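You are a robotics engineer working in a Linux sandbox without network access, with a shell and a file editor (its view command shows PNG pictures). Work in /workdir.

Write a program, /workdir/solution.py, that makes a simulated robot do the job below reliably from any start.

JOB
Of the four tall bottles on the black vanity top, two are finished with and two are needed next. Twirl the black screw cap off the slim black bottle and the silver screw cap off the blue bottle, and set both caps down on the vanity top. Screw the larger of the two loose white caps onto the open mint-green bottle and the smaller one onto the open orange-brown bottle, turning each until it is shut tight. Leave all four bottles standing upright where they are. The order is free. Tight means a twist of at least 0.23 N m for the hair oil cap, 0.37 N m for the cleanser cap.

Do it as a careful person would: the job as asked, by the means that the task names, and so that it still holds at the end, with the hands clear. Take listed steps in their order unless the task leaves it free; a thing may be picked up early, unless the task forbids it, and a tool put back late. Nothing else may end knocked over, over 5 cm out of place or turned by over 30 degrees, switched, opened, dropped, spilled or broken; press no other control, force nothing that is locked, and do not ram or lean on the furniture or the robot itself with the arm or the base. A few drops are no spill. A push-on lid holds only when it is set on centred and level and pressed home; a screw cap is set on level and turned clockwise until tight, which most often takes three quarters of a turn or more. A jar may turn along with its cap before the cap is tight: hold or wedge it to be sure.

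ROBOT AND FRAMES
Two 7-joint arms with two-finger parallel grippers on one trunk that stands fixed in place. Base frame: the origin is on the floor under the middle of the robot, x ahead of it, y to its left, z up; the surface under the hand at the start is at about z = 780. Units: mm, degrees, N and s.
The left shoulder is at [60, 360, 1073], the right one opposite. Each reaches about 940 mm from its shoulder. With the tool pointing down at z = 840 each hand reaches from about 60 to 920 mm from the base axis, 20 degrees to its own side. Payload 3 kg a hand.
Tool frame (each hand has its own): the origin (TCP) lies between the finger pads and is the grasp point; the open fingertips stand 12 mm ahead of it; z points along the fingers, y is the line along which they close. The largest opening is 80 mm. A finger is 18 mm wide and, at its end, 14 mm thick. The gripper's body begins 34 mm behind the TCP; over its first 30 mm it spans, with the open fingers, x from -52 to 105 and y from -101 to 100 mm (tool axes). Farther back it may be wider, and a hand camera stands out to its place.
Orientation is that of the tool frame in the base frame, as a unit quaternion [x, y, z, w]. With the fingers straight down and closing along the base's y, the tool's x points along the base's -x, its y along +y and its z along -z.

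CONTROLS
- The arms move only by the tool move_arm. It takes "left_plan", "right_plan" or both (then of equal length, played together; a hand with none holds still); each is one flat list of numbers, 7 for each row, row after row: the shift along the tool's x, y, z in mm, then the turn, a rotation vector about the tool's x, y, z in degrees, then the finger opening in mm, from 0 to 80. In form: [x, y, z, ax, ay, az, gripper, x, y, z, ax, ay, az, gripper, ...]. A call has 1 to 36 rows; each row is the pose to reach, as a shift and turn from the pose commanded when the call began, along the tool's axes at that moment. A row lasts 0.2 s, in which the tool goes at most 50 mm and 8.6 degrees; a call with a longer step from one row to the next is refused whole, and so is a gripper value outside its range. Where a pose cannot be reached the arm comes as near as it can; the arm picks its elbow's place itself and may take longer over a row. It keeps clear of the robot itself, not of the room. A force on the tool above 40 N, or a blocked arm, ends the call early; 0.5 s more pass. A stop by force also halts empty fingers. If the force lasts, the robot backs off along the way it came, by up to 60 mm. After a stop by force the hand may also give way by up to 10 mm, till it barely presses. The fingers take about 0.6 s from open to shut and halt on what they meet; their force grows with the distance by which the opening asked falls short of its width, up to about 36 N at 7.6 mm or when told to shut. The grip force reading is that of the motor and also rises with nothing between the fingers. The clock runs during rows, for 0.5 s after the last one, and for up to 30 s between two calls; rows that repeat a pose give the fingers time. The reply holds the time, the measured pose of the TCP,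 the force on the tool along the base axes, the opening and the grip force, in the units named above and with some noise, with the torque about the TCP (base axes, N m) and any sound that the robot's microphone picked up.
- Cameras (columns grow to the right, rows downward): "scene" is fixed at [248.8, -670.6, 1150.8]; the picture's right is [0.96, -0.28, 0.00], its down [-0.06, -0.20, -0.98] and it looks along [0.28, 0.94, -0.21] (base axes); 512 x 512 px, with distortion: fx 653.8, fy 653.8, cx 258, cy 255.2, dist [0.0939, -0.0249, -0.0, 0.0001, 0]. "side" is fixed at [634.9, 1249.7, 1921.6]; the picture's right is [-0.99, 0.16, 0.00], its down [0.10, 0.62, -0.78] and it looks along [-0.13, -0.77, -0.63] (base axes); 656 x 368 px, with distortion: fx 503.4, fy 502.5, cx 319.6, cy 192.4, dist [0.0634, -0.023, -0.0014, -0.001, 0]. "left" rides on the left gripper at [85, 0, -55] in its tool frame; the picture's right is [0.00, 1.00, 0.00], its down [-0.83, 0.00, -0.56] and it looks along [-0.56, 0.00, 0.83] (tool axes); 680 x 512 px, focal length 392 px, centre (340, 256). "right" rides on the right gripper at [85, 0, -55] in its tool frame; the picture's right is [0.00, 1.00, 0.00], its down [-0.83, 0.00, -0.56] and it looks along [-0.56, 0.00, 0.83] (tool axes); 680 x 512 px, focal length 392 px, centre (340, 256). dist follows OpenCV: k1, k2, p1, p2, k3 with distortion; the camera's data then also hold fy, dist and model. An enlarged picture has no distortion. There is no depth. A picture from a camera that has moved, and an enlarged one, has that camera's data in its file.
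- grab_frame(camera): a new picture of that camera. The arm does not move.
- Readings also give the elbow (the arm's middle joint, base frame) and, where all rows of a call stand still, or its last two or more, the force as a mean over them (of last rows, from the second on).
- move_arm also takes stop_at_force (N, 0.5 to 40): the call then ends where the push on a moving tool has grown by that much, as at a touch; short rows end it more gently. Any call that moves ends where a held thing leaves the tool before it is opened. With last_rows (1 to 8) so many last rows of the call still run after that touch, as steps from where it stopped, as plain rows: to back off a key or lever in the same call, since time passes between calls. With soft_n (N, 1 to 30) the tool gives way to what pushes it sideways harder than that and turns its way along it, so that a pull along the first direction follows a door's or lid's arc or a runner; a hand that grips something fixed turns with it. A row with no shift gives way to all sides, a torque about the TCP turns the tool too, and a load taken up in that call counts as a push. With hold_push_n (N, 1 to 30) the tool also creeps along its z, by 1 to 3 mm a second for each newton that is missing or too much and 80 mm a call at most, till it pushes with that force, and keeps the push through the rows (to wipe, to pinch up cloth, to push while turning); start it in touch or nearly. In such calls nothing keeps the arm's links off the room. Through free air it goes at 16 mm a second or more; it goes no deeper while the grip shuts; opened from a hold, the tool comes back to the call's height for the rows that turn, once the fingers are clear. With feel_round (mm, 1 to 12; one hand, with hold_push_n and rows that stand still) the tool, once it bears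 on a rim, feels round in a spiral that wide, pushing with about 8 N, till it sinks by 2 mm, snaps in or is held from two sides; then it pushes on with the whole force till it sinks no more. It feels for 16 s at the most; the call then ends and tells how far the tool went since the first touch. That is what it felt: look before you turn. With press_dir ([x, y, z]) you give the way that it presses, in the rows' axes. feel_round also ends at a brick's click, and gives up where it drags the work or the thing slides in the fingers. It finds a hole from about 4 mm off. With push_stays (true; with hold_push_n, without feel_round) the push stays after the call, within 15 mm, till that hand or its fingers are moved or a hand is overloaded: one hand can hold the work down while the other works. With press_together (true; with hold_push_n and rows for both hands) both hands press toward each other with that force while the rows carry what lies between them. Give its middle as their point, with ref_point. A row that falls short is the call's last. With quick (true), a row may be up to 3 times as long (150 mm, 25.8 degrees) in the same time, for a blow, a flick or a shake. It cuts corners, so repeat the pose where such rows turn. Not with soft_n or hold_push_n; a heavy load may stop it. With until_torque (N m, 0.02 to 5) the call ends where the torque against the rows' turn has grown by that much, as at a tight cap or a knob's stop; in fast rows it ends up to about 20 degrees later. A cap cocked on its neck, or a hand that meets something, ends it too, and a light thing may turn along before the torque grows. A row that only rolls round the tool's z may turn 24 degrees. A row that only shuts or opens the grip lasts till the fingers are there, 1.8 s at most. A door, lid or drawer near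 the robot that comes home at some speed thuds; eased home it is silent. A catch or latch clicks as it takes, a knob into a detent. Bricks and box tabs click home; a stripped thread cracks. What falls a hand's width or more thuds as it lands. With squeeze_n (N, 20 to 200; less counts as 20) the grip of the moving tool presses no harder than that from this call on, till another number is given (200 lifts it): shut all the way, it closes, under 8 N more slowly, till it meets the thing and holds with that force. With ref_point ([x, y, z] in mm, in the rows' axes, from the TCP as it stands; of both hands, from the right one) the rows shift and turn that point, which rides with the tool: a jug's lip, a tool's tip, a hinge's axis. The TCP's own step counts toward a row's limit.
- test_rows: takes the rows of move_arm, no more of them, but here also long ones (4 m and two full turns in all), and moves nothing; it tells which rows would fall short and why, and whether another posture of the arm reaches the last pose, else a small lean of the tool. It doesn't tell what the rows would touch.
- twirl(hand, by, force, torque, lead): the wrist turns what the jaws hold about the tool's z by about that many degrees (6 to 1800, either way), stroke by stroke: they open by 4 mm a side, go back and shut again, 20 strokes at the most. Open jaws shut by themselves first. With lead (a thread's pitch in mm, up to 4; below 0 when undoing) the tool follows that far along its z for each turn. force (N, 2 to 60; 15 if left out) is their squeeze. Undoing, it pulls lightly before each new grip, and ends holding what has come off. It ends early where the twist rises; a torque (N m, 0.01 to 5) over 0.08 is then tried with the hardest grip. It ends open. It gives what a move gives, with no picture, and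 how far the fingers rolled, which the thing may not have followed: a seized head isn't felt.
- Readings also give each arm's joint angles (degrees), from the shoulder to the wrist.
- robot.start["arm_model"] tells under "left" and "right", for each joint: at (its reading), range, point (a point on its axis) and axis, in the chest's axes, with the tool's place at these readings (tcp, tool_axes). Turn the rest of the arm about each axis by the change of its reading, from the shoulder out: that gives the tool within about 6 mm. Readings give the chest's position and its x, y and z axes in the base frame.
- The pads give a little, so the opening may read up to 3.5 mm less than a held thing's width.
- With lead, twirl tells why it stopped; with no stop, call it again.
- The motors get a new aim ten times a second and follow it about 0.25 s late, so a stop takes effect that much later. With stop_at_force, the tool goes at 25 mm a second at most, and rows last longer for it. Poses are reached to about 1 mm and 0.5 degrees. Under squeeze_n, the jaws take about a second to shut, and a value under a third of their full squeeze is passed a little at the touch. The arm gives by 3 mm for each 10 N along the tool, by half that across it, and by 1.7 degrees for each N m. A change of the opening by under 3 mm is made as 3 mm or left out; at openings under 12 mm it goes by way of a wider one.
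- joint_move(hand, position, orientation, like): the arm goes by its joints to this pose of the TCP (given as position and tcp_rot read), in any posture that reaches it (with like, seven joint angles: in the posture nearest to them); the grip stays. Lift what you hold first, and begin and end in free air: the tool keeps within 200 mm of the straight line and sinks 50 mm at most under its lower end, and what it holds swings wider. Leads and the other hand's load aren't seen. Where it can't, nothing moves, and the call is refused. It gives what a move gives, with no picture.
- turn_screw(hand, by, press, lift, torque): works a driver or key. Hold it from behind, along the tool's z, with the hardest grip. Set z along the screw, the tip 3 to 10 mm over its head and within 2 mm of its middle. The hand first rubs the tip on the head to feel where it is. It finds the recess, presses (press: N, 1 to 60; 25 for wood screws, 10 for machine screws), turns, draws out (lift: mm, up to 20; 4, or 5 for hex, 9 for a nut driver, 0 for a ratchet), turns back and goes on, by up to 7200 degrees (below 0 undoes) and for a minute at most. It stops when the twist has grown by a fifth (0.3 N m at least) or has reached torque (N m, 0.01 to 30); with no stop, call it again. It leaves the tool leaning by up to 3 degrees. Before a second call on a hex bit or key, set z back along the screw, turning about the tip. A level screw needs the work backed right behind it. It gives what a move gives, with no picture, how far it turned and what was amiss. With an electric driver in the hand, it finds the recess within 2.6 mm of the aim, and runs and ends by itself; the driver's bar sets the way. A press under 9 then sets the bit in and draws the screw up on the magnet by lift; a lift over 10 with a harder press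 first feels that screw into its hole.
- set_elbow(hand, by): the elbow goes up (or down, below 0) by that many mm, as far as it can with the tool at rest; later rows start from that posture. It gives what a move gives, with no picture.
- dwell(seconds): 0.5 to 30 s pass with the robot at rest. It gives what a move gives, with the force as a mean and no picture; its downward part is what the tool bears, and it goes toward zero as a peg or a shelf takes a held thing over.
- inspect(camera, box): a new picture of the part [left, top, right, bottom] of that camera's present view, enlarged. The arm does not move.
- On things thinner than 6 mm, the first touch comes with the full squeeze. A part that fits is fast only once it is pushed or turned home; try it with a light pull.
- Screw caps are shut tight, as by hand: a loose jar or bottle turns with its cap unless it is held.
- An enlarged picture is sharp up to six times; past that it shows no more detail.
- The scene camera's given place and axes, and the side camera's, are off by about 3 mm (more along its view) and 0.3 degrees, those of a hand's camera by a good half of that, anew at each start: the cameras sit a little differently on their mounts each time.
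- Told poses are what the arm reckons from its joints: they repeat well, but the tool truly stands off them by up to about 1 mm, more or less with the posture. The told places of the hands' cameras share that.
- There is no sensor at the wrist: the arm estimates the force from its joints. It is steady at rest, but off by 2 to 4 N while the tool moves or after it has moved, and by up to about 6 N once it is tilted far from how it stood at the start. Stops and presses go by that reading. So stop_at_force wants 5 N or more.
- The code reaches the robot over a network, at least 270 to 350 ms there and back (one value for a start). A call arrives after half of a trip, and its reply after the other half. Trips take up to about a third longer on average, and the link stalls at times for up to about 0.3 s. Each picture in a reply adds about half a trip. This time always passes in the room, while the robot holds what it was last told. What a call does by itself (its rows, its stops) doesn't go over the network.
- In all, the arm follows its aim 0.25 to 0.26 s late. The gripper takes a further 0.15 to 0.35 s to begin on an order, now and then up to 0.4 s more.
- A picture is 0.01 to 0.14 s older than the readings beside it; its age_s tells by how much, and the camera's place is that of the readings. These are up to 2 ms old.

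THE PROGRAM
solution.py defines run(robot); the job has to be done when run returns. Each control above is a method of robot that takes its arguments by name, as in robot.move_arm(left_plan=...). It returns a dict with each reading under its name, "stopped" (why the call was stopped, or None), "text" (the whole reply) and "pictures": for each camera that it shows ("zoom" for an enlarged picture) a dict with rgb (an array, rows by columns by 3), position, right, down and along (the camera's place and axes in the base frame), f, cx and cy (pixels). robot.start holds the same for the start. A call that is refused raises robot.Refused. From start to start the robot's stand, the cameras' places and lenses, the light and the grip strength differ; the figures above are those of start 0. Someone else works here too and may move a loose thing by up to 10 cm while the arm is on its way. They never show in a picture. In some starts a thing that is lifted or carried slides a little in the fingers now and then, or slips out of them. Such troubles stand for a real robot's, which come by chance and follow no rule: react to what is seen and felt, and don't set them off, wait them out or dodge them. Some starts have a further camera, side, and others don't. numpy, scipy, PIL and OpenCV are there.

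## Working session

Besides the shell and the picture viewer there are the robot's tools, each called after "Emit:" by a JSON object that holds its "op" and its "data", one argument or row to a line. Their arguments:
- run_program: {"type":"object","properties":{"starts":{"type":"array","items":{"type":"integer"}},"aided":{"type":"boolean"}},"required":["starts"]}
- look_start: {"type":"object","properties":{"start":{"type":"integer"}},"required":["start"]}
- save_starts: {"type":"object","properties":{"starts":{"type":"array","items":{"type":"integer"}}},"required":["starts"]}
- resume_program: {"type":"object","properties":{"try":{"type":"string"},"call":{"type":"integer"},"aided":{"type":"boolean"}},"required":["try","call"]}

Start 0 reads:
clock: 0.0
left_position: [457.7, 245.2, 1108.2]
left_tcp_rot: [0.0, 1.0, 0.0, 0.0]
left_ft_force: [0.0, 0.0, 0.0]
left_wrist_torque: [0.0, 0.0, 0.0]
left_opening: 80.1
left_grasp_force: 0.1
left_joint angles: [6.0, -25.3, 9.1, 138.6, 4.2, 66.4, 12.5]
left_elbow: [-1.8, 354.0, 1394.1]
right_position: [550.3, -150.2, 1130.6]
right_tcp_rot: [0.0, 1.0, 0.0, 0.0]
right_ft_force: [0.0, 0.0, 0.0]
right_wrist_torque: [0.0, 0.0, 0.0]
right_opening: 80.1
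right_grasp_force: 0.1
right_joint angles: [17.9, -4.7, 5.1, 115.1, 0.5, 69.5, 22.8]
right_elbow: [111.0, -335.8, 1394.9]
chest position: [0.0, -0.1, 1073.0]
chest axes: [[1.0, 0.0003, 0.0], [-0.0003, 1.0, 0.0], [0.0, 0.0, 1.0]]
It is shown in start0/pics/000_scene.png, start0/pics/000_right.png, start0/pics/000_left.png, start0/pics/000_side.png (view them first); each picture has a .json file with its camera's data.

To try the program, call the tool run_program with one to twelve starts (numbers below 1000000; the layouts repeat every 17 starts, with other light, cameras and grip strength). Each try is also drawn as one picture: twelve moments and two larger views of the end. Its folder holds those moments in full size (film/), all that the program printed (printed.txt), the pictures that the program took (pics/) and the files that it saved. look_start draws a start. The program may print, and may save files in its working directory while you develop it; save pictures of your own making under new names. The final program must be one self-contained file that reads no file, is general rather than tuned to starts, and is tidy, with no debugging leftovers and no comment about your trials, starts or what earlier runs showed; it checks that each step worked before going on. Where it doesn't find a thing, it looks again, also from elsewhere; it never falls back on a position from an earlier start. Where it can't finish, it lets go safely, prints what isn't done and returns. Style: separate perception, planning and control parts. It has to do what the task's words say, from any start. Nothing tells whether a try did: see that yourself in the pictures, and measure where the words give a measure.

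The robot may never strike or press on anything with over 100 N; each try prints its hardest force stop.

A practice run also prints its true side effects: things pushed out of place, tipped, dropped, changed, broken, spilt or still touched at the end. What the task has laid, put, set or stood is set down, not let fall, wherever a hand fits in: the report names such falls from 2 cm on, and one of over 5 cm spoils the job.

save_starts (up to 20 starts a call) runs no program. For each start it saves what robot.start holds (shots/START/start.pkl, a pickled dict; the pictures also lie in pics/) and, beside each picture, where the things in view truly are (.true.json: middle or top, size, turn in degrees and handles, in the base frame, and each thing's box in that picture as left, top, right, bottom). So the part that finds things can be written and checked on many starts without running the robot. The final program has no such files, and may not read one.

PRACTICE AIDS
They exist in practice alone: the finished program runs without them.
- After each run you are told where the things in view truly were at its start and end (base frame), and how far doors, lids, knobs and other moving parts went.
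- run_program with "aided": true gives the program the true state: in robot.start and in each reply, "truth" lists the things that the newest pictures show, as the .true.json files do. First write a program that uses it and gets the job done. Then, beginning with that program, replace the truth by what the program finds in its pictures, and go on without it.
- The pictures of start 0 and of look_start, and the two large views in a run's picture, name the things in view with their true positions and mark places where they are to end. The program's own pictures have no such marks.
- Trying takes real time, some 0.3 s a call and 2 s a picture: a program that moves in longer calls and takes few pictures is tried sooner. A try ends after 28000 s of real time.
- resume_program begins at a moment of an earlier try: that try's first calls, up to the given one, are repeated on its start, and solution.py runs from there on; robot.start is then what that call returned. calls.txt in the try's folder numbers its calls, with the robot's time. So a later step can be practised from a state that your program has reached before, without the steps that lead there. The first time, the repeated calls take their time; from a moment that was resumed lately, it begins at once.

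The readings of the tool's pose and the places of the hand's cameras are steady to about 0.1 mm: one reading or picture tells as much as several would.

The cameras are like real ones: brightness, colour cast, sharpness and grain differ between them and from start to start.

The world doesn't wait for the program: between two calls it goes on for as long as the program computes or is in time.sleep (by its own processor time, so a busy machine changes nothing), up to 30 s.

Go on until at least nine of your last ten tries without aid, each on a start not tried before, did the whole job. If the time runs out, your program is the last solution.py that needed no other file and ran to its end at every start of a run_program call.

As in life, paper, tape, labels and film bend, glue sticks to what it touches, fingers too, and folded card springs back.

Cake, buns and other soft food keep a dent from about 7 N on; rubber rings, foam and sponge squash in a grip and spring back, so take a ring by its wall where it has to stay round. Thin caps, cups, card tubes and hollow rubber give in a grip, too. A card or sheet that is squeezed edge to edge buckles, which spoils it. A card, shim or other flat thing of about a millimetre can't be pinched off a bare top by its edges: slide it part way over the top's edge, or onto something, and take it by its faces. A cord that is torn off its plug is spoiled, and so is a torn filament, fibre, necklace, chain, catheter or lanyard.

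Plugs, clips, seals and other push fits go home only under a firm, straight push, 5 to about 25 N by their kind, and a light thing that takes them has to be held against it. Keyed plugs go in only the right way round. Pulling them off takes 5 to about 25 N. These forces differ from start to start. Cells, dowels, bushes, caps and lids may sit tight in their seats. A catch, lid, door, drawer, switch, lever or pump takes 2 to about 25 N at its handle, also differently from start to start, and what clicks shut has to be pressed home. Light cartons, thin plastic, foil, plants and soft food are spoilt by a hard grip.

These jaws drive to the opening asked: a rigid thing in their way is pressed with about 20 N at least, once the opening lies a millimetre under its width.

```bash
cd /workdir; ls -laR . | head -60; cat start0/pics/*.json; nproc; free -g; python3 -c "import numpy, scipy, cv2, PIL; print(numpy.__version__, scipy.__version__, cv2.__version__)"
```

```text
.:
total 16
drwxr-xr-x  4 agent agent 4096 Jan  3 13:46 .
drwxr-xr-x 22 root  root  4096 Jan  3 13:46 ..
drwxr-xr-x  2 agent agent 4096 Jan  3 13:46 pics
drwxr-xr-x  3 agent agent 4096 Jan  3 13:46 start0

./pics:
total 8
drwxr-xr-x 2 agent agent 4096 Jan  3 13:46 .
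drwxr-xr-x 4 agent agent 4096 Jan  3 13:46 ..

./start0:
total 12
drwxr-xr-x 3 agent agent 4096 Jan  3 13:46 .
drwxr-xr-x 4 agent agent 4096 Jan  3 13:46 ..
drwxr-xr-x 2 agent agent 4096 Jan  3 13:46 pics

./start0/pics:
total 1756
drwxr-xr-x 2 agent agent   4096 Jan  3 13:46 .
drwxr-xr-x 3 agent agent   4096 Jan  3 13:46 ..
-rw-r--r-- 1 agent agent    193 Jan  1  1970 000_left.json
-rw-r--r-- 1 agent agent 485843 Jan  1  1970 000_left.png
-rw-r--r-- 1 agent agent    194 Jan  1  1970 000_right.json
-rw-r--r-- 1 agent agent 555262 Jan  1  1970 000_right.png
-rw-r--r-- 1 agent agent    272 Jan  1  1970 000_scene.json
-rw-r--r-- 1 agent agent 404194 Jan  1  1970 000_scene.png
-rw-r--r-- 1 agent agent    274 Jan  1  1970 000_side.json
-rw-r--r-- 1 agent agent 323483 Jan  1  1970 000_side.png
{"position": [373.3, 244.5, 1164.3], "right": [-0.0018, 1.0, 0.0013], "down": [0.8266, 0.0007, 0.5628], "along": [0.5628, 0.0021, -0.8266], "f": 391.8, "cx": 340.0, "cy": 256.0, "age_s": 0.031}{"position": [465.3, -149.7, 1184.8], "right": [-0.0019, 1.0, 0.0014], "down": [0.8267, 0.0008, 0.5627], "along": [0.5627, 0.0023, -0.8267], "f": 391.8, "cx": 340.0, "cy": 256.0, "age_s": 0.054}{"position": [248.8, -670.6, 1150.8], "right": [0.9591, -0.2832, 0.0], "down": [-0.0587, -0.1988, -0.9783], "along": [0.277, 0.9382, -0.2073], "f": 653.8, "cx": 258.0, "cy": 255.2, "fy": 653.8, "dist": [0.0939, -0.0249, -0.0, 0.0001, 0], "model": "radial", "age_s": 0.073}{"position": [634.9, 1249.7, 1921.6], "right": [-0.9866, 0.1634, 0.0], "down": [0.1031, 0.6223, -0.776], "along": [-0.1268, -0.7655, -0.6308], "f": 503.4, "cx": 319.6, "cy": 192.4, "fy": 502.5, "dist": [0.0634, -0.023, -0.0014, -0.001, 0], "model": "radial", "age_s": 0.078}2
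               total        used        free      shared  buff/cache   available
Mem:               3           0           3           0           0           3
Swap:              0           0           0
2.3.5 1.16.1 4.12.0
```

View /workdir/start0/pics/000_scene.png

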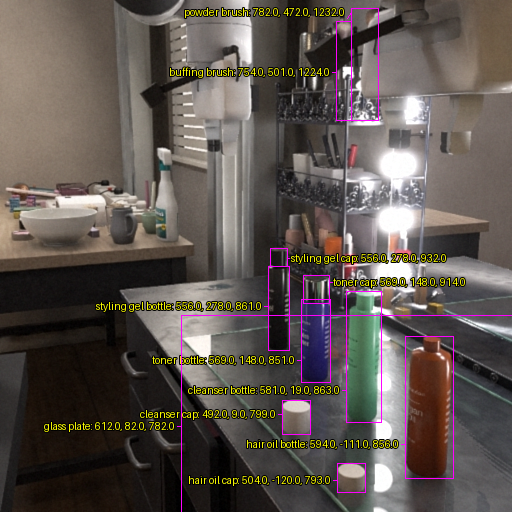

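View /workdir/start0/pics/000_right.png

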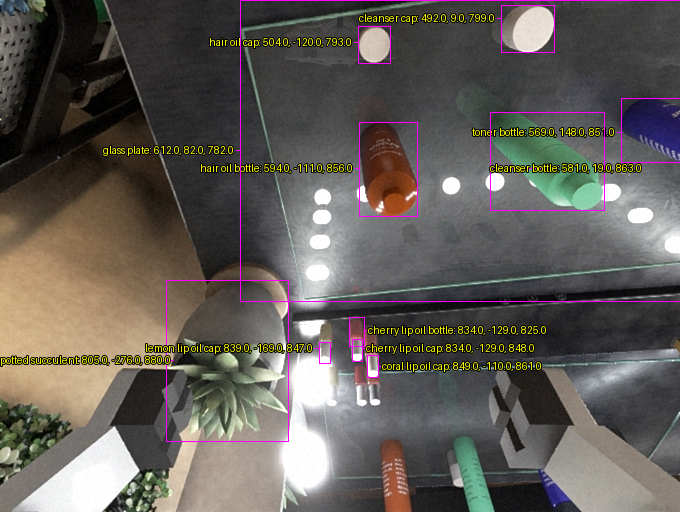

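View /workdir/start0/pics/000_left.png

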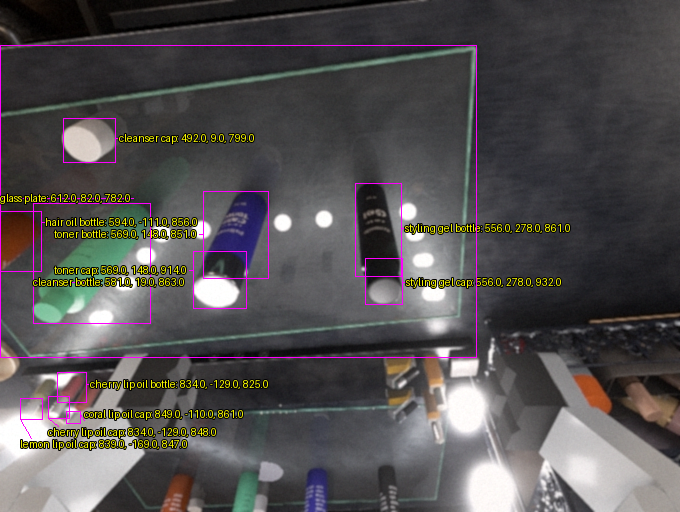

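View /workdir/start0/pics/000_side.png

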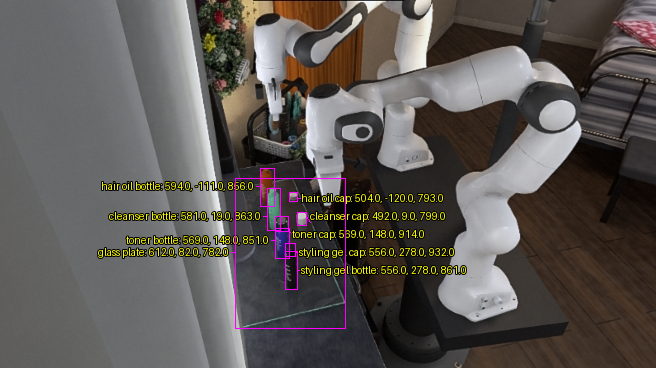

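Emit:
{"op": "save_starts", "data": {
  "starts": [0,1,2,3,4,5,6,7,8,9,10,11,12,13,14,15,16]
}}

```text
shots/0: start.pkl, pics/000_scene.true.json, pics/000_right.true.json, pics/000_left.true.json, pics/000_side.true.json
shots/1: start.pkl, pics/000_scene.true.json, pics/000_right.true.json, pics/000_left.true.json, pics/000_side.true.json
shots/2: start.pkl, pics/000_scene.true.json, pics/000_right.true.json, pics/000_left.true.json, pics/000_side.true.json
shots/3: start.pkl, pics/000_scene.true.json, pics/000_right.true.json, pics/000_left.true.json, pics/000_side.true.json
shots/4: start.pkl, pics/000_scene.true.json, pics/000_right.true.json, pics/000_left.true.json, pics/000_side.true.json
shots/5: start.pkl, pics/000_scene.true.json, pics/000_right.true.json, pics/000_left.true.json, pics/000_side.true.json
shots/6: start.pkl, pics/000_scene.true.json, pics/000_right.true.json, pics/000_left.true.json, pics/000_side.true.json
shots/7: start.pkl, pics/000_scene.true.json, pics/000_right.true.json, pics/000_left.true.json, pics/000_side.true.json
shots/8: start.pkl, pics/000_scene.true.json, pics/000_right.true.json, pics/000_left.true.json, pics/000_side.true.json
shots/9: start.pkl, pics/000_scene.true.json, pics/000_right.true.json, pics/000_left.true.json, pics/000_side.true.json
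shots/10: start.pkl, pics/000_scene.true.json, pics/000_right.true.json, pics/000_left.true.json, pics/000_side.true.json
shots/11: start.pkl, pics/000_scene.true.json, pics/000_right.true.json, pics/000_left.true.json, pics/000_side.true.json
shots/12: start.pkl, pics/000_scene.true.json, pics/000_right.true.json, pics/000_left.true.json, pics/000_side.true.json
shots/13: start.pkl, pics/000_scene.true.json, pics/000_right.true.json, pics/000_left.true.json, pics/000_side.true.json
shots/14: start.pkl, pics/000_scene.true.json, pics/000_right.true.json, pics/000_left.true.json, pics/000_side.true.json
shots/15: start.pkl, pics/000_scene.true.json, pics/000_right.true.json, pics/000_left.true.json, pics/000_side.true.json
shots/16: start.pkl, pics/000_scene.true.json, pics/000_right.true.json, pics/000_left.true.json, pics/000_side.true.json
```

```bash
cd /workdir; ls -R shots/0; cat shots/0/pics/000_scene.true.json; echo; cat shots/0/pics/000_right.true.json; echo; python3 -c "
import pickle
d=pickle.load(open('shots/0/start.pkl','rb'))
for k,v in d.items():
    if k=='pictures':
        for c,p in v.items(): print(c,{a:(b if a!='rgb' else b.shape) for a,b in p.items()})
    else: print(k,':',v)
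"
```

```text
shots/0:
pics
start.pkl

shots/0/pics:
000_left.json
000_left.png
000_left.true.json
000_right.json
000_right.png
000_right.true.json
000_scene.json
000_scene.png
000_scene.true.json
000_side.json
000_side.png
000_side.true.json
{"time_s": 0.0, "things": [{"name": "styling gel bottle", "centre": [556.0, 278.0, 861.0], "size": [31.0, 31.0, 152.0], "yaw": -85.0, "tilt": 0, "foot_top_z": [785.0, 937.0], "box": [268, 266, 289, 350]}, {"name": "toner bottle", "centre": [569.0, 148.0, 851.0], "size": [37.0, 37.0, 132.0], "yaw": -85.0, "tilt": 0, "foot_top_z": [785.0, 917.0], "box": [301, 299, 330, 382]}, {"name": "cleanser bottle", "centre": [581.0, 19.0, 863.0], "size": [35.0, 35.0, 156.0], "yaw": -85.0, "tilt": 0, "foot_top_z": [785.0, 941.0], "box": [346, 291, 381, 422]}, {"name": "hair oil bottle", "centre": [594.0, -111.0, 856.0], "size": [40.0, 40.0, 142.0], "yaw": -85.0, "tilt": 0, "foot_top_z": [785.0, 927.0], "box": [405, 336, 453, 478]}, {"name": "styling gel cap", "centre": [556.0, 278.0, 932.0], "size": [26.0, 26.0, 25.0], "yaw": -85.0, "tilt": 0, "foot_top_z": [920.0, 945.0], "box": [270, 248, 287, 266]}, {"name": "toner cap", "centre": [569.0, 148.0, 914.0], "size": [35.0, 35.0, 30.0], "yaw": -85.0, "tilt": 0, "foot_top_z": [899.0, 929.0], "box": [303, 275, 329, 303]}, {"name": "hair oil cap", "centre": [504.0, -120.0, 793.0], "size": [27.0, 27.0, 16.0], "yaw": -85.0, "tilt": 0, "foot_top_z": [785.0, 801.0], "box": [337, 463, 365, 492]}, {"name": "cleanser cap", "centre": [492.0, 9.0, 799.0], "size": [33.0, 33.0, 28.0], "yaw": -85.0, "tilt": 0, "foot_top_z": [785.0, 813.0], "box": [282, 400, 310, 434]}, {"name": "potted succulent", "centre": [805.0, -276.0, 880.0], "size": [135.0, 141.0, 177.0], "yaw": -85.0, "tilt": 0, "foot_top_z": [792.0, 969.0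]}, {"name": "glass plate", "centre": [612.0, 82.0, 782.0], "size": [606.0, 318.0, 5.0], "yaw": -83.0, "tilt": 0, "foot_top_z": [780.0, 785.0], "box": [181, 315, 521, 518]}, {"name": "cherry lip oil cap", "centre": [834.0, -129.0, 848.0], "size": [13.0, 13.0, 24.0], "yaw": -85.0, "tilt": 0, "foot_top_z": [836.0, 860.0]}, {"name": "coral lip oil cap", "centre": [849.0, -110.0, 861.0], "size": [13.0, 13.0, 24.0], "yaw": -85.0, "tilt": 0, "foot_top_z": [849.0, 873.0]}, {"name": "lemon lip oil cap", "centre": [839.0, -169.0, 847.0], "size": [13.0, 13.0, 24.0], "yaw": -85.0, "tilt": 0, "foot_top_z": [835.0, 859.0]}, {"name": "buffing brush", "centre": [754.0, 501.0, 1224.0], "size": [26.0, 26.0, 174.0], "yaw": -85.0, "tilt": 5, "foot_top_z": [1136.0, 1312.0], "box": [336, 21, 351, 120]}, {"name": "powder brush", "centre": [782.0, 472.0, 1232.0], "size": [34.0, 34.0, 199.0], "yaw": -84.0, "tilt": 21, "foot_top_z": [1133.0, 1331.0], "box": [351, 8, 378, 120]}, {"name": "cherry lip oil bottle", "centre": [834.0, -129.0, 825.0], "size": [18.0, 18.0, 55.0], "yaw": -85.0, "tilt": 0, "foot_top_z": [798.0, 853.0]}]}
{"time_s": 0.0, "things": [{"name": "styling gel bottle", "centre": [556.0, 278.0, 861.0], "size": [31.0, 31.0, 152.0], "yaw": -85.0, "tilt": 0, "foot_top_z": [785.0, 937.0]}, {"name": "toner bottle", "centre": [569.0, 148.0, 851.0], "size": [37.0, 37.0, 132.0], "yaw": -85.0, "tilt": 0, "foot_top_z": [785.0, 917.0], "box": [621, 98, 680, 162]}, {"name": "cleanser bottle", "centre": [581.0, 19.0, 863.0], "size": [35.0, 35.0, 156.0], "yaw": -85.0, "tilt": 0, "foot_top_z": [785.0, 941.0], "box": [490, 112, 604, 210]}, {"name": "hair oil bottle", "centre": [594.0, -111.0, 856.0], "size": [40.0, 40.0, 142.0], "yaw": -85.0, "tilt": 0, "foot_top_z": [785.0, 927.0], "box": [359,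 122, 417, 216]}, {"name": "styling gel cap", "centre": [556.0, 278.0, 932.0], "size": [26.0, 26.0, 25.0], "yaw": -85.0, "tilt": 0, "foot_top_z": [920.0, 945.0]}, {"name": "toner cap", "centre": [569.0, 148.0, 914.0], "size": [35.0, 35.0, 30.0], "yaw": -85.0, "tilt": 0, "foot_top_z": [899.0, 929.0]}, {"name": "hair oil cap", "centre": [504.0, -120.0, 793.0], "size": [27.0, 27.0, 16.0], "yaw": -85.0, "tilt": 0, "foot_top_z": [785.0, 801.0], "box": [358, 26, 390, 63]}, {"name": "cleanser cap", "centre": [492.0, 9.0, 799.0], "size": [33.0, 33.0, 28.0], "yaw": -85.0, "tilt": 0, "foot_top_z": [785.0, 813.0], "box": [501, 5, 554, 52]}, {"name": "potted succulent", "centre": [805.0, -276.0, 880.0], "size": [135.0, 141.0, 177.0], "yaw": -85.0, "tilt": 0, "foot_top_z": [792.0, 969.0], "box": [166, 280, 288, 441]}, {"name": "glass plate", "centre": [612.0, 82.0, 782.0], "size": [606.0, 318.0, 5.0], "yaw": -83.0, "tilt": 0, "foot_top_z": [780.0, 785.0], "box": [240, 0, 680, 301]}, {"name": "cherry lip oil cap", "centre": [834.0, -129.0, 848.0], "size": [13.0, 13.0, 24.0], "yaw": -85.0, "tilt": 0, "foot_top_z": [836.0, 860.0], "box": [352, 339, 362, 361]}, {"name": "coral lip oil cap", "centre": [849.0, -110.0, 861.0], "size": [13.0, 13.0, 24.0], "yaw": -85.0, "tilt": 0, "foot_top_z": [849.0, 873.0], "box": [367, 355, 378, 377]}, {"name": "lemon lip oil cap", "centre": [839.0, -169.0, 847.0], "size": [13.0, 13.0, 24.0], "yaw": -85.0, "tilt": 0, "foot_top_z": [835.0, 859.0], "box": [319, 342, 330, 363]}, {"name": "buffing brush", "centre": [754.0, 501.0, 1224.0], "size": [26.0, 26.0, 174.0], "yaw": -85.0, "tilt": 5, "foot_top_z": [1136.0, 1312.0]}, {"name": "powder brush", "centre": [782.0, 472.0, 1232.0], "size": [34.0, 34.0, 199.0], "yaw": -84.0, "tilt": 21, "foot_top_z": [1133.0,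 1331.0]}, {"name": "cherry lip oil bottle", "centre": [834.0, -129.0, 825.0], "size": [18.0, 18.0, 55.0], "yaw": -85.0, "tilt": 0, "foot_top_z": [798.0, 853.0], "box": [349, 317, 364, 346]}]}
stopped : None
text : clock: 0.0
left_position: [457.7, 245.2, 1108.2]
left_tcp_rot: [0.0, 1.0, 0.0, 0.0]
left_ft_force: [0.0, 0.0, 0.0]
left_wrist_torque: [0.0, 0.0, 0.0]
left_opening: 80.1
left_grasp_force: 0.1
left_joint angles: [6.0, -25.3, 9.1, 138.6, 4.2, 66.4, 12.5]
left_elbow: [-1.8, 354.0, 1394.1]
right_position: [550.3, -150.2, 1130.6]
right_tcp_rot: [0.0, 1.0, 0.0, 0.0]
right_ft_force: [0.0, 0.0, 0.0]
right_wrist_torque: [0.0, 0.0, 0.0]
right_opening: 80.1
right_grasp_force: 0.1
right_joint angles: [17.9, -4.7, 5.1, 115.1, 0.5, 69.5, 22.8]
right_elbow: [111.0, -335.8, 1394.9]
chest position: [0.0, -0.1, 1073.0]
chest axes: [[1.0, 0.0003, 0.0], [-0.0003, 1.0, 0.0], [0.0, 0.0, 1.0]]
clock : 0.0
left_position : [457.7, 245.2, 1108.2]
left_tcp_rot : [0.0, 1.0, 0.0, 0.0]
left_ft_force : [0.0, 0.0, 0.0]
left_wrist_torque : [0.0, 0.0, 0.0]
left_opening : 80.1
left_grasp_force : 0.1
left_joint angles : [6.0, -25.3, 9.1, 138.6, 4.2, 66.4, 12.5]
left_elbow : [-1.8, 354.0, 1394.1]
right_position : [550.3, -150.2, 1130.6]
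right_tcp_rot : [0.0, 1.0, 0.0, 0.0]
right_ft_force : [0.0, 0.0, 0.0]
right_wrist_torque : [0.0, 0.0, 0.0]
right_opening : 80.1
right_grasp_force : 0.1
right_joint angles : [17.9, -4.7, 5.1, 115.1, 0.5, 69.5, 22.8]
right_elbow : [111.0, -335.8, 1394.9]
chest position : [0.0, -0.1, 1073.0]
chest axes : [[1.0, 0.0003, 0.0], [-0.0003, 1.0, 0.0], [0.0, 0.0, 1.0]]
scene {'position': array([ 248.8, -670.6, 1150.8]), 'right': array([ 0.9591, -0.2832,  0.    ]), 'down': array([-0.0587, -0.1988, -0.9783]), 'along': array([ 0.277 ,  0.9382, -0.2073]), 'f': 653.8, 'cx': 258.0, 'cy': 255.2, 'fy': 653.8, 'dist': array([ 0.0939, -0.0249, -0.    ,  0.0001,  0.    ]), 'model': 'radial', 'age_s': 0.073, 'rgb': (512, 512, 3)}
right {'position': array([ 465.3, -149.7, 1184.8]), 'right': array([-0.0019,  1.    ,  0.0014]), 'down': array([8.267e-01, 8.000e-04, 5.627e-01]), 'along': array([ 0.5627,  0.0023, -0.8267]), 'f': 391.8, 'cx': 340.0, 'cy': 256.0, 'age_s': 0.054, 'rgb': (512, 680, 3)}
left {'position': array([ 373.3,  244.5, 1164.3]), 'right': array([-0.0018,  1.    ,  0.0013]), 'down': array([8.266e-01, 7.000e-04, 5.628e-01]), 'along': array([ 0.5628,  0.0021, -0.8266]), 'f': 391.8, 'cx': 340.0, 'cy': 256.0, 'age_s': 0.031, 'rgb': (512, 680, 3)}
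side {'position': array([ 634.9, 1249.7, 1921.6]), 'right': array([-0.9866,  0.1634,  0.    ]), 'down': array([ 0.1031,  0.6223, -0.776 ]), 'along': array([-0.1268, -0.7655, -0.6308]), 'f': 503.4, 'cx': 319.6, 'cy': 192.4, 'fy': 502.5, 'dist': array([ 0.0634, -0.023 , -0.0014, -0.001 ,  0.    ]), 'model': 'radial', 'age_s': 0.078, 'rgb': (368, 656, 3)}
arm_model : {'left': {'at': [6.03, -25.27, 9.05, 138.63, 4.22, 66.43, 12.51], 'range': [[-164.0, 164.0], [-99.0, 99.0], [-164.0, 164.0], [6.0, 174.0], [-164.0, 164.0], [-33.0, 179.0], [-209.0, 119.0]], 'point': [[60.0, 360.0, 0.0], [60.0, 360.0, 0.0], [-74.1, 374.2, 285.8], [-2.2, 353.5, 320.5], [372.1, 264.0, 242.3], [372.1, 264.0, 242.3], [458.0, 244.9, 135.3]], 'axis': [[0.0, 0.0, -1.0], [0.105, 0.9945, 0.0], [0.4245, -0.0448, -0.9043], [0.2452, 0.9671, 0.0672], [-0.8946, 0.1991, 0.4001], [0.2171, 0.9762, -0.0003], [0.0003, 0.0002, 1.0]], 'slides': [False, False, False, False, False, False, False], 'tcp': [458.0, 244.9, 35.3], 'tool_axes': [[-1.0, 0.0004, 0.0003], [0.0004, 1.0, -0.0002], [-0.0003, -0.0002, -1.0]]}, 'right': {'at': [17.87, -4.68, 5.11, 115.13, 0.46, 69.54, 22.81], 'range': [[-164.0, 164.0], [-99.0, 99.0], [-164.0, 164.0], [6.0, 174.0], [-164.0, 164.0], [-33.0, 179.0], [-209.0, 119.0]], 'point': [[60.0, -360.0, 0.0], [60.0, -360.0, 0.0], [35.5, -367.9, 314.9], [111.2, -335.8, 321.6], [469.1, -184.6, 264.6], [469.1, -184.6, 264.6], [550.2, -150.5, 157.6]], 'axis': [[0.0, 0.0, 1.0], [-0.3069, 0.9517, 0.0], [-0.0776, -0.025, 0.9967], [-0.3901, 0.9208, -0.0073], [0.8636, 0.3631, -0.3497], [-0.3875, 0.9219, 0.0003], [-0.0003, 0.0002, -1.0]], 'slides': [False, False, False, False, False, False, False], 'tcp': [550.2, -150.4, 57.6], 'tool_axes': [[-1.0, 0.0003, 0.0003], [0.0003, 1.0, 0.0002], [-0.0003, 0.0002, -1.0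]]}}
```

```bash
cd /workdir; cat > tab.py <<'E'
import pickle,json,glob,sys
import numpy as np
for s in map(int,sys.argv[1:]):
    d=pickle.load(open(f'shots/{s}/start.pkl','rb'))
    T={}
    for f in glob.glob(f'shots/{s}/pics/*.true.json'):
        for t in json.load(open(f))['things']: T[t['name']]=t
    print('==',s,list(d['pictures']),d['left_position'],d['right_position'],d['chest position'],np.round(d['chest axes'][0],3), d['left_tcp_rot'], d['right_tcp_rot'])
    print('   scene',d['pictures']['scene']['position'],d['pictures']['scene']['rgb'].shape, d['pictures']['left']['f'],d['pictures']['left']['rgb'].shape)
    for n,t in T.items():
        if any(k in n for k in ['gel','toner','cleanser','hair','glass','succ']):
            print('   %-20s'%n,t['centre'],t['size'],t['yaw'],t['foot_top_z'])
E
python3 tab.py $(seq 0 16)
```

```text
== 0 ['scene', 'right', 'left', 'side'] [457.7, 245.2, 1108.2] [550.3, -150.2, 1130.6] [0.0, -0.1, 1073.0] [1. 0. 0.] [0.0, 1.0, 0.0, 0.0] [0.0, 1.0, 0.0, 0.0]
   scene [ 248.8 -670.6 1150.8] (512, 512, 3) 391.8 (512, 680, 3)
   styling gel bottle   [556.0, 278.0, 861.0] [31.0, 31.0, 152.0] -85.0 [785.0, 937.0]
   toner bottle         [569.0, 148.0, 851.0] [37.0, 37.0, 132.0] -85.0 [785.0, 917.0]
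   cleanser bottle      [581.0, 19.0, 863.0] [35.0, 35.0, 156.0] -85.0 [785.0, 941.0]
   hair oil bottle      [594.0, -111.0, 856.0] [40.0, 40.0, 142.0] -85.0 [785.0, 927.0]
   styling gel cap      [556.0, 278.0, 932.0] [26.0, 26.0, 25.0] -85.0 [920.0, 945.0]
   toner cap            [569.0, 148.0, 914.0] [35.0, 35.0, 30.0] -85.0 [899.0, 929.0]
   hair oil cap         [504.0, -120.0, 793.0] [27.0, 27.0, 16.0] -85.0 [785.0, 801.0]
   cleanser cap         [492.0, 9.0, 799.0] [33.0, 33.0, 28.0] -85.0 [785.0, 813.0]
   potted succulent     [805.0, -276.0, 880.0] [135.0, 141.0, 177.0] -85.0 [792.0, 969.0]
   glass plate          [612.0, 82.0, 782.0] [606.0, 318.0, 5.0] -83.0 [780.0, 785.0]
== 1 ['scene', 'right', 'left', 'side'] [602.4, 161.7, 1128.7] [525.9, -403.7, 1174.4] [-0.0, -0.0, 1073.2] [1. 0. 0.] [0.0, 1.0, 0.001, 0.0] [0.0, 1.0, 0.0, 0.0]
   scene [ 228.1 -811.6 1312.6] (512, 512, 3) 391.8 (512, 680, 3)
   styling gel bottle   [625.0, 113.0, 861.0] [31.0, 31.0, 152.0] -95.0 [785.0, 937.0]
   toner bottle         [615.0, -17.0, 851.0] [37.0, 37.0, 132.0] -95.0 [785.0, 917.0]
   cleanser bottle      [604.0, -146.0, 863.0] [35.0, 35.0, 156.0] -95.0 [785.0, 941.0]
   hair oil bottle      [594.0, -276.0, 856.0] [40.0, 40.0, 142.0] -95.0 [785.0, 927.0]
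   styling gel cap      [625.0, 113.0, 932.0] [26.0, 26.0, 25.0] -95.0 [920.0, 945.0]
   toner cap            [615.0, -17.0, 914.0] [35.0, 35.0, 30.0] -95.0 [899.0, 929.0]
   rose hair clip       [812.0, -597.0, 1259.0] [62.0, 56.0, 39.0] -138.0 [1218.0, 1299.0]
   lily hair clip       [747.0, -664.0, 1095.0] [49.0, 55.0, 27.0] -138.0 [1058.0, 1132.0]
== 2 ['scene', 'right', 'left', 'side'] [671.8, 133.4, 1073.3] [589.7, -376.1, 1152.7] [-0.1, -0.0, 1073.1] [1. 0. 0.] [-0.002, 1.0, 0.0, 0.0] [0.0, 1.0, 0.0, 0.0]
   scene [ 219.5  937.9 1427.2] (512, 512, 3) 391.8 (512, 680, 3)
   styling gel bottle   [615.0, 113.0, 861.0] [31.0, 31.0, 152.0] -97.0 [785.0, 937.0]
   toner bottle         [600.0, -16.0, 851.0] [37.0, 37.0, 132.0] -97.0 [785.0, 917.0]
   cleanser bottle      [585.0, -146.0, 863.0] [35.0, 35.0, 156.0] -97.0 [785.0, 941.0]
   hair oil bottle      [570.0, -275.0, 856.0] [40.0, 40.0, 142.0] -97.0 [785.0, 927.0]
   styling gel cap      [615.0, 113.0, 932.0] [26.0, 26.0, 25.0] -97.0 [920.0, 945.0]
   toner cap            [600.0, -16.0, 914.0] [35.0, 35.0, 30.0] -97.0 [899.0, 929.0]
   rose hair clip       [775.0, -604.0, 1259.0] [62.0, 56.0, 39.0] -140.0 [1218.0, 1299.0]
   lily hair clip       [827.0, -568.0, 1105.0] [43.0, 53.0, 27.0] -140.0 [1072.0, 1139.0]
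== 3 ['scene', 'right', 'left', 'side'] [642.7, 238.5, 1119.1] [527.9, -341.2, 1138.3] [0.1, 0.2, 1073.2] [1. 0. 0.] [0.0, 1.0, 0.0, 0.0] [0.001, 1.0, 0.0, 0.001]
   scene [  53.5  674.3 1168.6] (512, 512, 3) 391.8 (512, 680, 3)
   styling gel bottle   [596.0, 167.0, 861.0] [31.0, 31.0, 152.0] -96.0 [785.0, 937.0]
   toner bottle         [583.0, 38.0, 851.0] [37.0, 37.0, 132.0] -96.0 [785.0, 917.0]
   cleanser bottle      [569.0, -92.0, 863.0] [35.0, 35.0, 156.0] -96.0 [785.0, 941.0]
   hair oil bottle      [556.0, -221.0, 856.0] [40.0, 40.0, 142.0] -96.0 [785.0, 927.0]
   styling gel cap      [596.0, 167.0, 932.0] [26.0, 26.0, 25.0] -96.0 [920.0, 945.0]
   toner cap            [583.0, 38.0, 914.0] [35.0, 35.0, 30.0] -96.0 [899.0, 929.0]
   rose hair clip       [733.0, -578.0, 1163.0] [49.0, 51.0, 35.0] -139.0 [1137.0, 1190.0]
   lily hair clip       [699.0, -613.0, 1095.0] [49.0, 55.0, 27.0] -139.0 [1058.0, 1132.0]
== 4 ['scene', 'right', 'left', 'side'] [594.8, 208.0, 1084.5] [579.8, -252.4, 1120.7] [0.1, -0.0, 1073.1] [1. 0. 0.] [0.0, 1.0, 0.0, 0.0] [0.0, 1.0, 0.0, 0.0]
   scene [ 156.7  655.6 1235. ] (512, 512, 3) 391.8 (512, 680, 3)
   styling gel bottle   [587.0, 209.0, 861.0] [31.0, 31.0, 152.0] -85.0 [785.0, 937.0]
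   toner bottle         [598.0, 79.0, 851.0] [37.0, 37.0, 132.0] -85.0 [785.0, 917.0]
   cleanser bottle      [610.0, -50.0, 863.0] [35.0, 35.0, 156.0] -85.0 [785.0, 941.0]
   hair oil bottle      [621.0, -180.0, 856.0] [40.0, 40.0, 142.0] -85.0 [785.0, 927.0]
   styling gel cap      [587.0, 209.0, 932.0] [26.0, 26.0, 25.0] -85.0 [920.0, 945.0]
   toner cap            [598.0, 79.0, 914.0] [35.0, 35.0, 30.0] -85.0 [899.0, 929.0]
   hair oil cap         [532.0, -188.0, 793.0] [27.0, 27.0, 16.0] -85.0 [785.0, 801.0]
   potted succulent     [832.0, -346.0, 880.0] [135.0, 141.0, 177.0] -85.0 [792.0, 969.0]
   glass plate          [641.0, 13.0, 782.0] [606.0, 318.0, 5.0] -83.0 [780.0, 785.0]
== 5 ['scene', 'right', 'left', 'side'] [605.9, 182.5, 1167.0] [586.2, -355.3, 1124.0] [-0.1, -0.0, 1073.0] [ 1. -0.  0.] [0.0, 1.0, -0.001, 0.001] [0.001, 1.0, 0.0, -0.001]
   scene [  -62.1 -1056.4  1315.2] (512, 512, 3) 391.8 (512, 680, 3)
   styling gel bottle   [622.0, 193.0, 861.0] [31.0, 31.0, 152.0] -88.0 [785.0, 937.0]
   toner bottle         [625.0, 63.0, 851.0] [37.0, 37.0, 132.0] -88.0 [785.0, 917.0]
   cleanser bottle      [629.0, -67.0, 863.0] [35.0, 35.0, 156.0] -88.0 [785.0, 941.0]
   hair oil bottle      [633.0, -197.0, 856.0] [40.0, 40.0, 142.0] -88.0 [785.0, 927.0]
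   styling gel cap      [622.0, 193.0, 932.0] [26.0, 26.0, 25.0] -88.0 [920.0, 945.0]
   toner cap            [625.0, 63.0, 914.0] [35.0, 35.0, 30.0] -88.0 [899.0, 929.0]
   lily hair clip       [850.0, -543.0, 1042.0] [39.0, 40.0, 22.0] -131.0 [1016.0, 1068.0]
   potted succulent     [833.0, -375.0, 880.0] [135.0, 141.0, 177.0] -88.0 [792.0, 969.0]
== 6 ['scene', 'right', 'left', 'side'] [565.8, 262.9, 1099.9] [533.1, -164.4, 1108.7] [0.2, 0.1, 1073.0] [ 1. -0.  0.] [0.0, 1.0, 0.0, 0.0] [0.0, 1.0, 0.0, 0.0]
   scene [  89.9 -617.4 1207.2] (512, 512, 3) 391.8 (512, 680, 3)
   styling gel bottle   [549.0, 271.0, 861.0] [31.0, 31.0, 152.0] -85.0 [785.0, 937.0]
   toner bottle         [560.0, 141.0, 851.0] [37.0, 37.0, 132.0] -85.0 [785.0, 917.0]
   cleanser bottle      [572.0, 12.0, 863.0] [35.0, 35.0, 156.0] -85.0 [785.0, 941.0]
   hair oil bottle      [583.0, -118.0, 856.0] [40.0, 40.0, 142.0] -85.0 [785.0, 927.0]
   styling gel cap      [549.0, 271.0, 932.0] [26.0, 26.0, 25.0] -85.0 [920.0, 945.0]
   toner cap            [560.0, 141.0, 914.0] [35.0, 35.0, 30.0] -85.0 [899.0, 929.0]
   hair oil cap         [494.0, -127.0, 793.0] [27.0, 27.0, 16.0] -85.0 [785.0, 801.0]
== 7 ['scene', 'right', 'left', 'side'] [474.9, 216.8, 1109.6] [497.2, -283.8, 1072.7] [-0.0, 0.2, 1072.7] [1. 0. 0.] [0.0, 1.0, 0.0, 0.0] [-0.001, 1.0, 0.0, 0.0]
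   scene [ 206.5  644.8 1231.4] (512, 512, 3) 391.8 (512, 680, 3)
   styling gel bottle   [624.0, 184.0, 861.0] [31.0, 31.0, 152.0] -86.0 [785.0, 937.0]
   toner bottle         [633.0, 55.0, 851.0] [37.0, 37.0, 132.0] -86.0 [785.0, 917.0]
   cleanser bottle      [641.0, -75.0, 863.0] [35.0, 35.0, 156.0] -86.0 [785.0, 941.0]
   hair oil bottle      [650.0, -205.0, 856.0] [40.0, 40.0, 142.0] -86.0 [785.0, 927.0]
   styling gel cap      [624.0, 184.0, 932.0] [26.0, 26.0, 25.0] -86.0 [920.0, 945.0]
   hair oil cap         [560.0, -212.0, 793.0] [27.0, 27.0, 16.0] -86.0 [785.0, 801.0]
   toner cap            [633.0, 55.0, 914.0] [35.0, 35.0, 30.0] -86.0 [899.0, 929.0]
   cleanser cap         [552.0, -82.0, 799.0] [33.0, 33.0, 28.0] -86.0 [785.0, 813.0]
   dahlia hair clip     [508.0, -513.0, 796.0] [39.0, 43.0, 23.0] -129.0 [785.0, 808.0]
   potted succulent     [857.0, -376.0, 880.0] [135.0, 141.0, 177.0] -86.0 [792.0, 969.0]
   glass plate          [674.0, -13.0, 782.0] [606.0, 318.0, 5.0] -84.0 [780.0, 785.0]
   hair brush           [565.0, -626.0, 799.0] [80.0, 38.0, 231.0] -129.0 [684.0, 915.0]
== 8 ['scene', 'right', 'left', 'side'] [522.6, 191.4, 1176.2] [516.4, -280.7, 1175.9] [-0.1, -0.1, 1073.1] [1. 0. 0.] [0.0, 1.0, 0.0, 0.0] [0.0, 1.0, 0.0, 0.0]
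   scene [  -19.3 -1007.6  1303.9] (512, 512, 3) 391.8 (512, 680, 3)
   styling gel bottle   [637.0, 189.0, 861.0] [31.0, 31.0, 152.0] -91.0 [785.0, 937.0]
   toner bottle         [635.0, 59.0, 851.0] [37.0, 37.0, 132.0] -91.0 [785.0, 917.0]
   cleanser bottle      [633.0, -71.0, 863.0] [35.0, 35.0, 156.0] -91.0 [785.0, 941.0]
   hair oil bottle      [630.0, -201.0, 856.0] [40.0, 40.0, 142.0] -91.0 [785.0, 927.0]
   styling gel cap      [637.0, 189.0, 932.0] [26.0, 26.0, 25.0] -91.0 [920.0, 945.0]
   toner cap            [635.0, 59.0, 914.0] [35.0, 35.0, 30.0] -91.0 [899.0, 929.0]
   hair oil cap         [540.0, -200.0, 793.0] [27.0, 27.0, 16.0] -91.0 [785.0, 801.0]
   cleanser cap         [543.0, -70.0, 799.0] [33.0, 33.0, 28.0] -91.0 [785.0, 813.0]
   potted succulent     [822.0, -389.0, 880.0] [135.0, 141.0, 177.0] -91.0 [792.0, 969.0]
   dahlia hair clip     [464.0, -496.0, 796.0] [39.0, 43.0, 23.0] -134.0 [785.0, 808.0]
== 9 ['scene', 'right', 'left', 'side'] [574.1, 396.9, 1124.3] [585.8, -204.2, 1119.7] [-0.1, -0.0, 1072.8] [1. 0. 0.] [-0.001, 1.0, 0.0, 0.0] [0.0, 1.0, 0.0, 0.001]
   scene [ 196.2 -664.9 1272.7] (512, 512, 3) 391.8 (512, 680, 3)
   styling gel bottle   [552.0, 285.0, 861.0] [31.0, 31.0, 152.0] -85.0 [785.0, 937.0]
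   toner bottle         [564.0, 155.0, 851.0] [37.0, 37.0, 132.0] -85.0 [785.0, 917.0]
   cleanser bottle      [576.0, 26.0, 863.0] [35.0, 35.0, 156.0] -85.0 [785.0, 941.0]
   hair oil bottle      [588.0, -103.0, 856.0] [40.0, 40.0, 142.0] -85.0 [785.0, 927.0]
   styling gel cap      [552.0, 285.0, 932.0] [26.0, 26.0, 25.0] -85.0 [920.0, 945.0]
== 10 ['scene', 'right', 'left', 'side'] [570.1, 143.0, 1108.3] [426.1, -312.5, 1122.4] [0.1, 0.0, 1072.9] [1. 0. 0.] [0.0, 1.0, 0.0, 0.0] [-0.001, 1.0, 0.0, 0.0]
   scene [ 376.  -785.3 1280.9] (512, 512, 3) 391.8 (512, 680, 3)
   styling gel bottle   [639.0, 125.0, 861.0] [31.0, 31.0, 152.0] -92.0 [785.0, 937.0]
   toner bottle         [635.0, -5.0, 851.0] [37.0, 37.0, 132.0] -92.0 [785.0, 917.0]
   cleanser bottle      [632.0, -135.0, 863.0] [35.0, 35.0, 156.0] -92.0 [785.0, 941.0]
   hair oil bottle      [629.0, -265.0, 856.0] [40.0, 40.0, 142.0] -92.0 [785.0, 927.0]
   styling gel cap      [639.0, 125.0, 932.0] [26.0, 26.0, 25.0] -92.0 [920.0, 945.0]
   toner cap            [635.0, -5.0, 914.0] [35.0, 35.0, 30.0] -92.0 [899.0, 929.0]
   hair oil cap         [539.0, -264.0, 793.0] [27.0, 27.0, 16.0] -92.0 [785.0, 801.0]
   cleanser cap         [542.0, -134.0, 799.0] [33.0, 33.0, 28.0] -92.0 [785.0, 813.0]
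== 11 ['scene', 'right', 'left', 'side'] [536.3, 244.1, 1158.3] [514.5, -215.3, 1137.6] [-0.0, -0.0, 1073.1] [ 1. -0.  0.] [0.001, 1.0, 0.0, 0.0] [0.0, 1.0, 0.0, 0.0]
   scene [ 199.6 -675.5 1271. ] (512, 512, 3) 391.8 (512, 680, 3)
   styling gel bottle   [594.0, 182.0, 861.0] [31.0, 31.0, 152.0] -89.0 [785.0, 937.0]
   toner bottle         [595.0, 52.0, 851.0] [37.0, 37.0, 132.0] -89.0 [785.0, 917.0]
   cleanser bottle      [597.0, -78.0, 863.0] [35.0, 35.0, 156.0] -89.0 [785.0, 941.0]
   hair oil bottle      [599.0, -208.0, 856.0] [40.0, 40.0, 142.0] -89.0 [785.0, 927.0]
   styling gel cap      [594.0, 182.0, 932.0] [26.0, 26.0, 25.0] -89.0 [920.0, 945.0]
   toner cap            [595.0, 52.0, 914.0] [35.0, 35.0, 30.0] -89.0 [899.0, 929.0]
   hair oil cap         [509.0, -210.0, 793.0] [27.0, 27.0, 16.0] -89.0 [785.0, 801.0]
   cleanser cap         [507.0, -80.0, 799.0] [33.0, 33.0, 28.0] -89.0 [785.0, 813.0]
== 12 ['scene', 'right', 'left', 'side'] [545.3, 198.4, 1105.9] [596.9, -298.0, 1129.6] [0.1, -0.1, 1072.9] [ 1. -0.  0.] [0.0, 1.0, 0.001, -0.001] [0.0, 1.0, 0.0, 0.0]
   scene [ 276.3  654.3 1265.6] (512, 512, 3) 391.8 (512, 680, 3)
   styling gel bottle   [610.0, 173.0, 861.0] [31.0, 31.0, 152.0] -88.0 [785.0, 937.0]
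   toner bottle         [614.0, 43.0, 851.0] [37.0, 37.0, 132.0] -88.0 [785.0, 917.0]
   cleanser bottle      [617.0, -87.0, 863.0] [35.0, 35.0, 156.0] -88.0 [785.0, 941.0]
   hair oil bottle      [621.0, -217.0, 856.0] [40.0, 40.0, 142.0] -88.0 [785.0, 927.0]
   styling gel cap      [610.0, 173.0, 932.0] [26.0, 26.0, 25.0] -88.0 [920.0, 945.0]
   toner cap            [614.0, 43.0, 914.0] [35.0, 35.0, 30.0] -88.0 [899.0, 929.0]
   potted succulent     [821.0, -395.0, 880.0] [135.0, 141.0, 177.0] -88.0 [792.0, 969.0]
   rose hair clip       [873.0, -512.0, 1259.0] [62.0, 56.0, 39.0] -131.0 [1218.0, 1299.0]
   hair oil cap         [531.0, -221.0, 793.0] [27.0, 27.0, 16.0] -88.0 [785.0, 801.0]
   lily hair clip       [918.0, -470.0, 1105.0] [43.0, 53.0, 27.0] -131.0 [1072.0, 1139.0]
== 13 ['scene', 'right', 'left', 'side'] [509.6, 246.9, 1078.4] [623.6, -189.8, 1075.0] [-0.1, 0.1, 1073.2] [1. 0. 0.] [0.0, 1.0, 0.0, 0.0] [-0.001, 1.0, 0.001, 0.0]
   scene [  225.5 -1016.6  1324.6] (512, 512, 3) 391.8 (512, 680, 3)
   styling gel bottle   [590.0, 227.0, 861.0] [31.0, 31.0, 152.0] -88.0 [785.0, 937.0]
   toner bottle         [595.0, 97.0, 851.0] [37.0, 37.0, 132.0] -88.0 [785.0, 917.0]
   cleanser bottle      [599.0, -33.0, 863.0] [35.0, 35.0, 156.0] -88.0 [785.0, 941.0]
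   hair oil bottle      [603.0, -163.0, 856.0] [40.0, 40.0, 142.0] -88.0 [785.0, 927.0]
   styling gel cap      [590.0, 227.0, 932.0] [26.0, 26.0, 25.0] -88.0 [920.0, 945.0]
   toner cap            [595.0, 97.0, 914.0] [35.0, 35.0, 30.0] -88.0 [899.0, 929.0]
   potted succulent     [804.0, -341.0, 880.0] [135.0, 141.0, 177.0] -88.0 [792.0, 969.0]
   hair oil cap         [514.0, -167.0, 793.0] [27.0, 27.0, 16.0] -88.0 [785.0, 801.0]
   cleanser cap         [509.0, -37.0, 799.0] [33.0, 33.0, 28.0] -88.0 [785.0, 813.0]
   glass plate          [634.0, 28.0, 782.0] [606.0, 318.0, 5.0] -86.0 [780.0, 785.0]
== 14 ['scene', 'right', 'left', 'side'] [583.1, 307.6, 1149.7] [614.2, -260.8, 1091.4] [-0.0, -0.1, 1073.1] [1. 0. 0.] [0.0, 1.0, -0.001, 0.0] [0.0, 1.0, 0.0, 0.0]
   scene [ 215.1  728.7 1285.2] (512, 512, 3) 391.8 (512, 680, 3)
   styling gel bottle   [586.0, 263.0, 861.0] [31.0, 31.0, 152.0] -85.0 [785.0, 937.0]
   toner bottle         [598.0, 134.0, 851.0] [37.0, 37.0, 132.0] -85.0 [785.0, 917.0]
   cleanser bottle      [610.0, 5.0, 863.0] [35.0, 35.0, 156.0] -85.0 [785.0, 941.0]
   hair oil bottle      [622.0, -125.0, 856.0] [40.0, 40.0, 142.0] -85.0 [785.0, 927.0]
   styling gel cap      [586.0, 263.0, 932.0] [26.0, 26.0, 25.0] -85.0 [920.0, 945.0]
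   toner cap            [598.0, 134.0, 914.0] [35.0, 35.0, 30.0] -85.0 [899.0, 929.0]
   potted succulent     [834.0, -290.0, 880.0] [135.0, 141.0, 177.0] -85.0 [792.0, 969.0]
   lily hair clip       [862.0, -456.0, 1042.0] [39.0, 40.0, 22.0] -128.0 [1016.0, 1068.0]
   rose hair clip       [867.0, -440.0, 1163.0] [49.0, 51.0, 35.0] -128.0 [1137.0, 1190.0]
== 15 ['scene', 'right', 'left', 'side'] [635.0, 253.3, 1103.0] [632.9, -195.0, 1129.7] [-0.1, -0.1, 1073.0] [1. 0. 0.] [0.0, 1.0, 0.0, 0.0] [0.001, 1.0, 0.001, 0.001]
   scene [ 310.6  723.9 1271.2] (512, 512, 3) 391.8 (512, 680, 3)
   styling gel bottle   [597.0, 245.0, 861.0] [31.0, 31.0, 152.0] -86.0 [785.0, 937.0]
   toner bottle         [605.0, 115.0, 851.0] [37.0, 37.0, 132.0] -86.0 [785.0, 917.0]
   cleanser bottle      [614.0, -15.0, 863.0] [35.0, 35.0, 156.0] -86.0 [785.0, 941.0]
   hair oil bottle      [622.0, -145.0, 856.0] [40.0, 40.0, 142.0] -86.0 [785.0, 927.0]
   styling gel cap      [597.0, 245.0, 932.0] [26.0, 26.0, 25.0] -86.0 [920.0, 945.0]
   toner cap            [605.0, 115.0, 914.0] [35.0, 35.0, 30.0] -86.0 [899.0, 929.0]
   potted succulent     [829.0, -316.0, 880.0] [135.0, 141.0, 177.0] -86.0 [792.0, 969.0]
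   rose hair clip       [857.0, -466.0, 1163.0] [49.0, 51.0, 35.0] -129.0 [1137.0, 1190.0]
   lily hair clip       [928.0, -387.0, 1105.0] [43.0, 53.0, 27.0] -129.0 [1072.0, 1139.0]
   hair oil cap         [532.0, -152.0, 793.0] [27.0, 27.0, 16.0] -86.0 [785.0, 801.0]
== 16 ['scene', 'right', 'left', 'side'] [484.4, 202.2, 1115.4] [519.5, -260.4, 1080.7] [0.1, -0.1, 1073.1] [1. 0. 0.] [0.0, 1.0, 0.0, 0.0] [0.0, 1.0, 0.001, 0.001]
   scene [ 109.3 -643.3 1284.3] (512, 512, 3) 391.8 (512, 680, 3)
   styling gel bottle   [647.0, 172.0, 861.0] [31.0, 31.0, 152.0] -94.0 [785.0, 937.0]
   toner bottle         [639.0, 42.0, 851.0] [37.0, 37.0, 132.0] -94.0 [785.0, 917.0]
   cleanser bottle      [631.0, -87.0, 863.0] [35.0, 35.0, 156.0] -94.0 [785.0, 941.0]
   hair oil bottle      [623.0, -217.0, 856.0] [40.0, 40.0, 142.0] -94.0 [785.0, 927.0]
   styling gel cap      [647.0, 172.0, 932.0] [26.0, 26.0, 25.0] -94.0 [920.0, 945.0]
   hair oil cap         [533.0, -213.0, 793.0] [27.0, 27.0, 16.0] -94.0 [785.0, 801.0]
   toner cap            [639.0, 42.0, 914.0] [35.0, 35.0, 30.0] -94.0 [899.0, 929.0]
   cleanser cap         [541.0, -83.0, 799.0] [33.0, 33.0, 28.0] -94.0 [785.0, 813.0]
   potted succulent     [806.0, -413.0, 880.0] [135.0, 141.0, 177.0] -94.0 [792.0, 969.0]
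   dahlia hair clip     [443.0, -505.0, 796.0] [39.0, 43.0, 23.0] -137.0 [785.0, 808.0]
   glass plate          [672.0, -30.0, 782.0] [606.0, 318.0, 5.0] -92.0 [780.0, 785.0]
```

```bash
cd /workdir; cat > mont.py <<'E'
import sys,cv2,numpy as np
def mont(files,out,cols,w):
    ims=[]
    for f in files:
        im=cv2.imread(f)
        if im is None: im=np.zeros((300,400,3),np.uint8)
        im=cv2.resize(im,(w,int(w*im.shape[0]/im.shape[1])),interpolation=cv2.INTER_AREA)
        cv2.putText(im,f[-28:],(3,14),cv2.FONT_HERSHEY_SIMPLEX,0.45,(0,255,255),1)
        ims.append(im)
    h=max(i.shape[0] for i in ims)
    ims=[np.vstack([i,np.zeros((h-i.shape[0],w,3),np.uint8)]) for i in ims]
    while len(ims)%cols: ims.append(np.zeros_like(ims[0]))
    cv2.imwrite(out,np.vstack([np.hstack(ims[i:i+cols]) for i in range(0,len(ims),cols)]))
if __name__=='__main__':
    mont(sys.argv[4:],sys.argv[1],int(sys.argv[2]),int(sys.argv[3]))
E
mkdir -p v; python3 mont.py v/scene.png 4 450 $(for i in $(seq 1 16); do echo shots/$i/pics/000_scene.png; done)
python3 mont.py v/left.png 4 480 $(for i in $(seq 1 16); do echo shots/$i/pics/000_left.png; done)
python3 mont.py v/right.png 4 480 $(for i in $(seq 1 16); do echo shots/$i/pics/000_right.png; done)
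```

```text
(no output)
```

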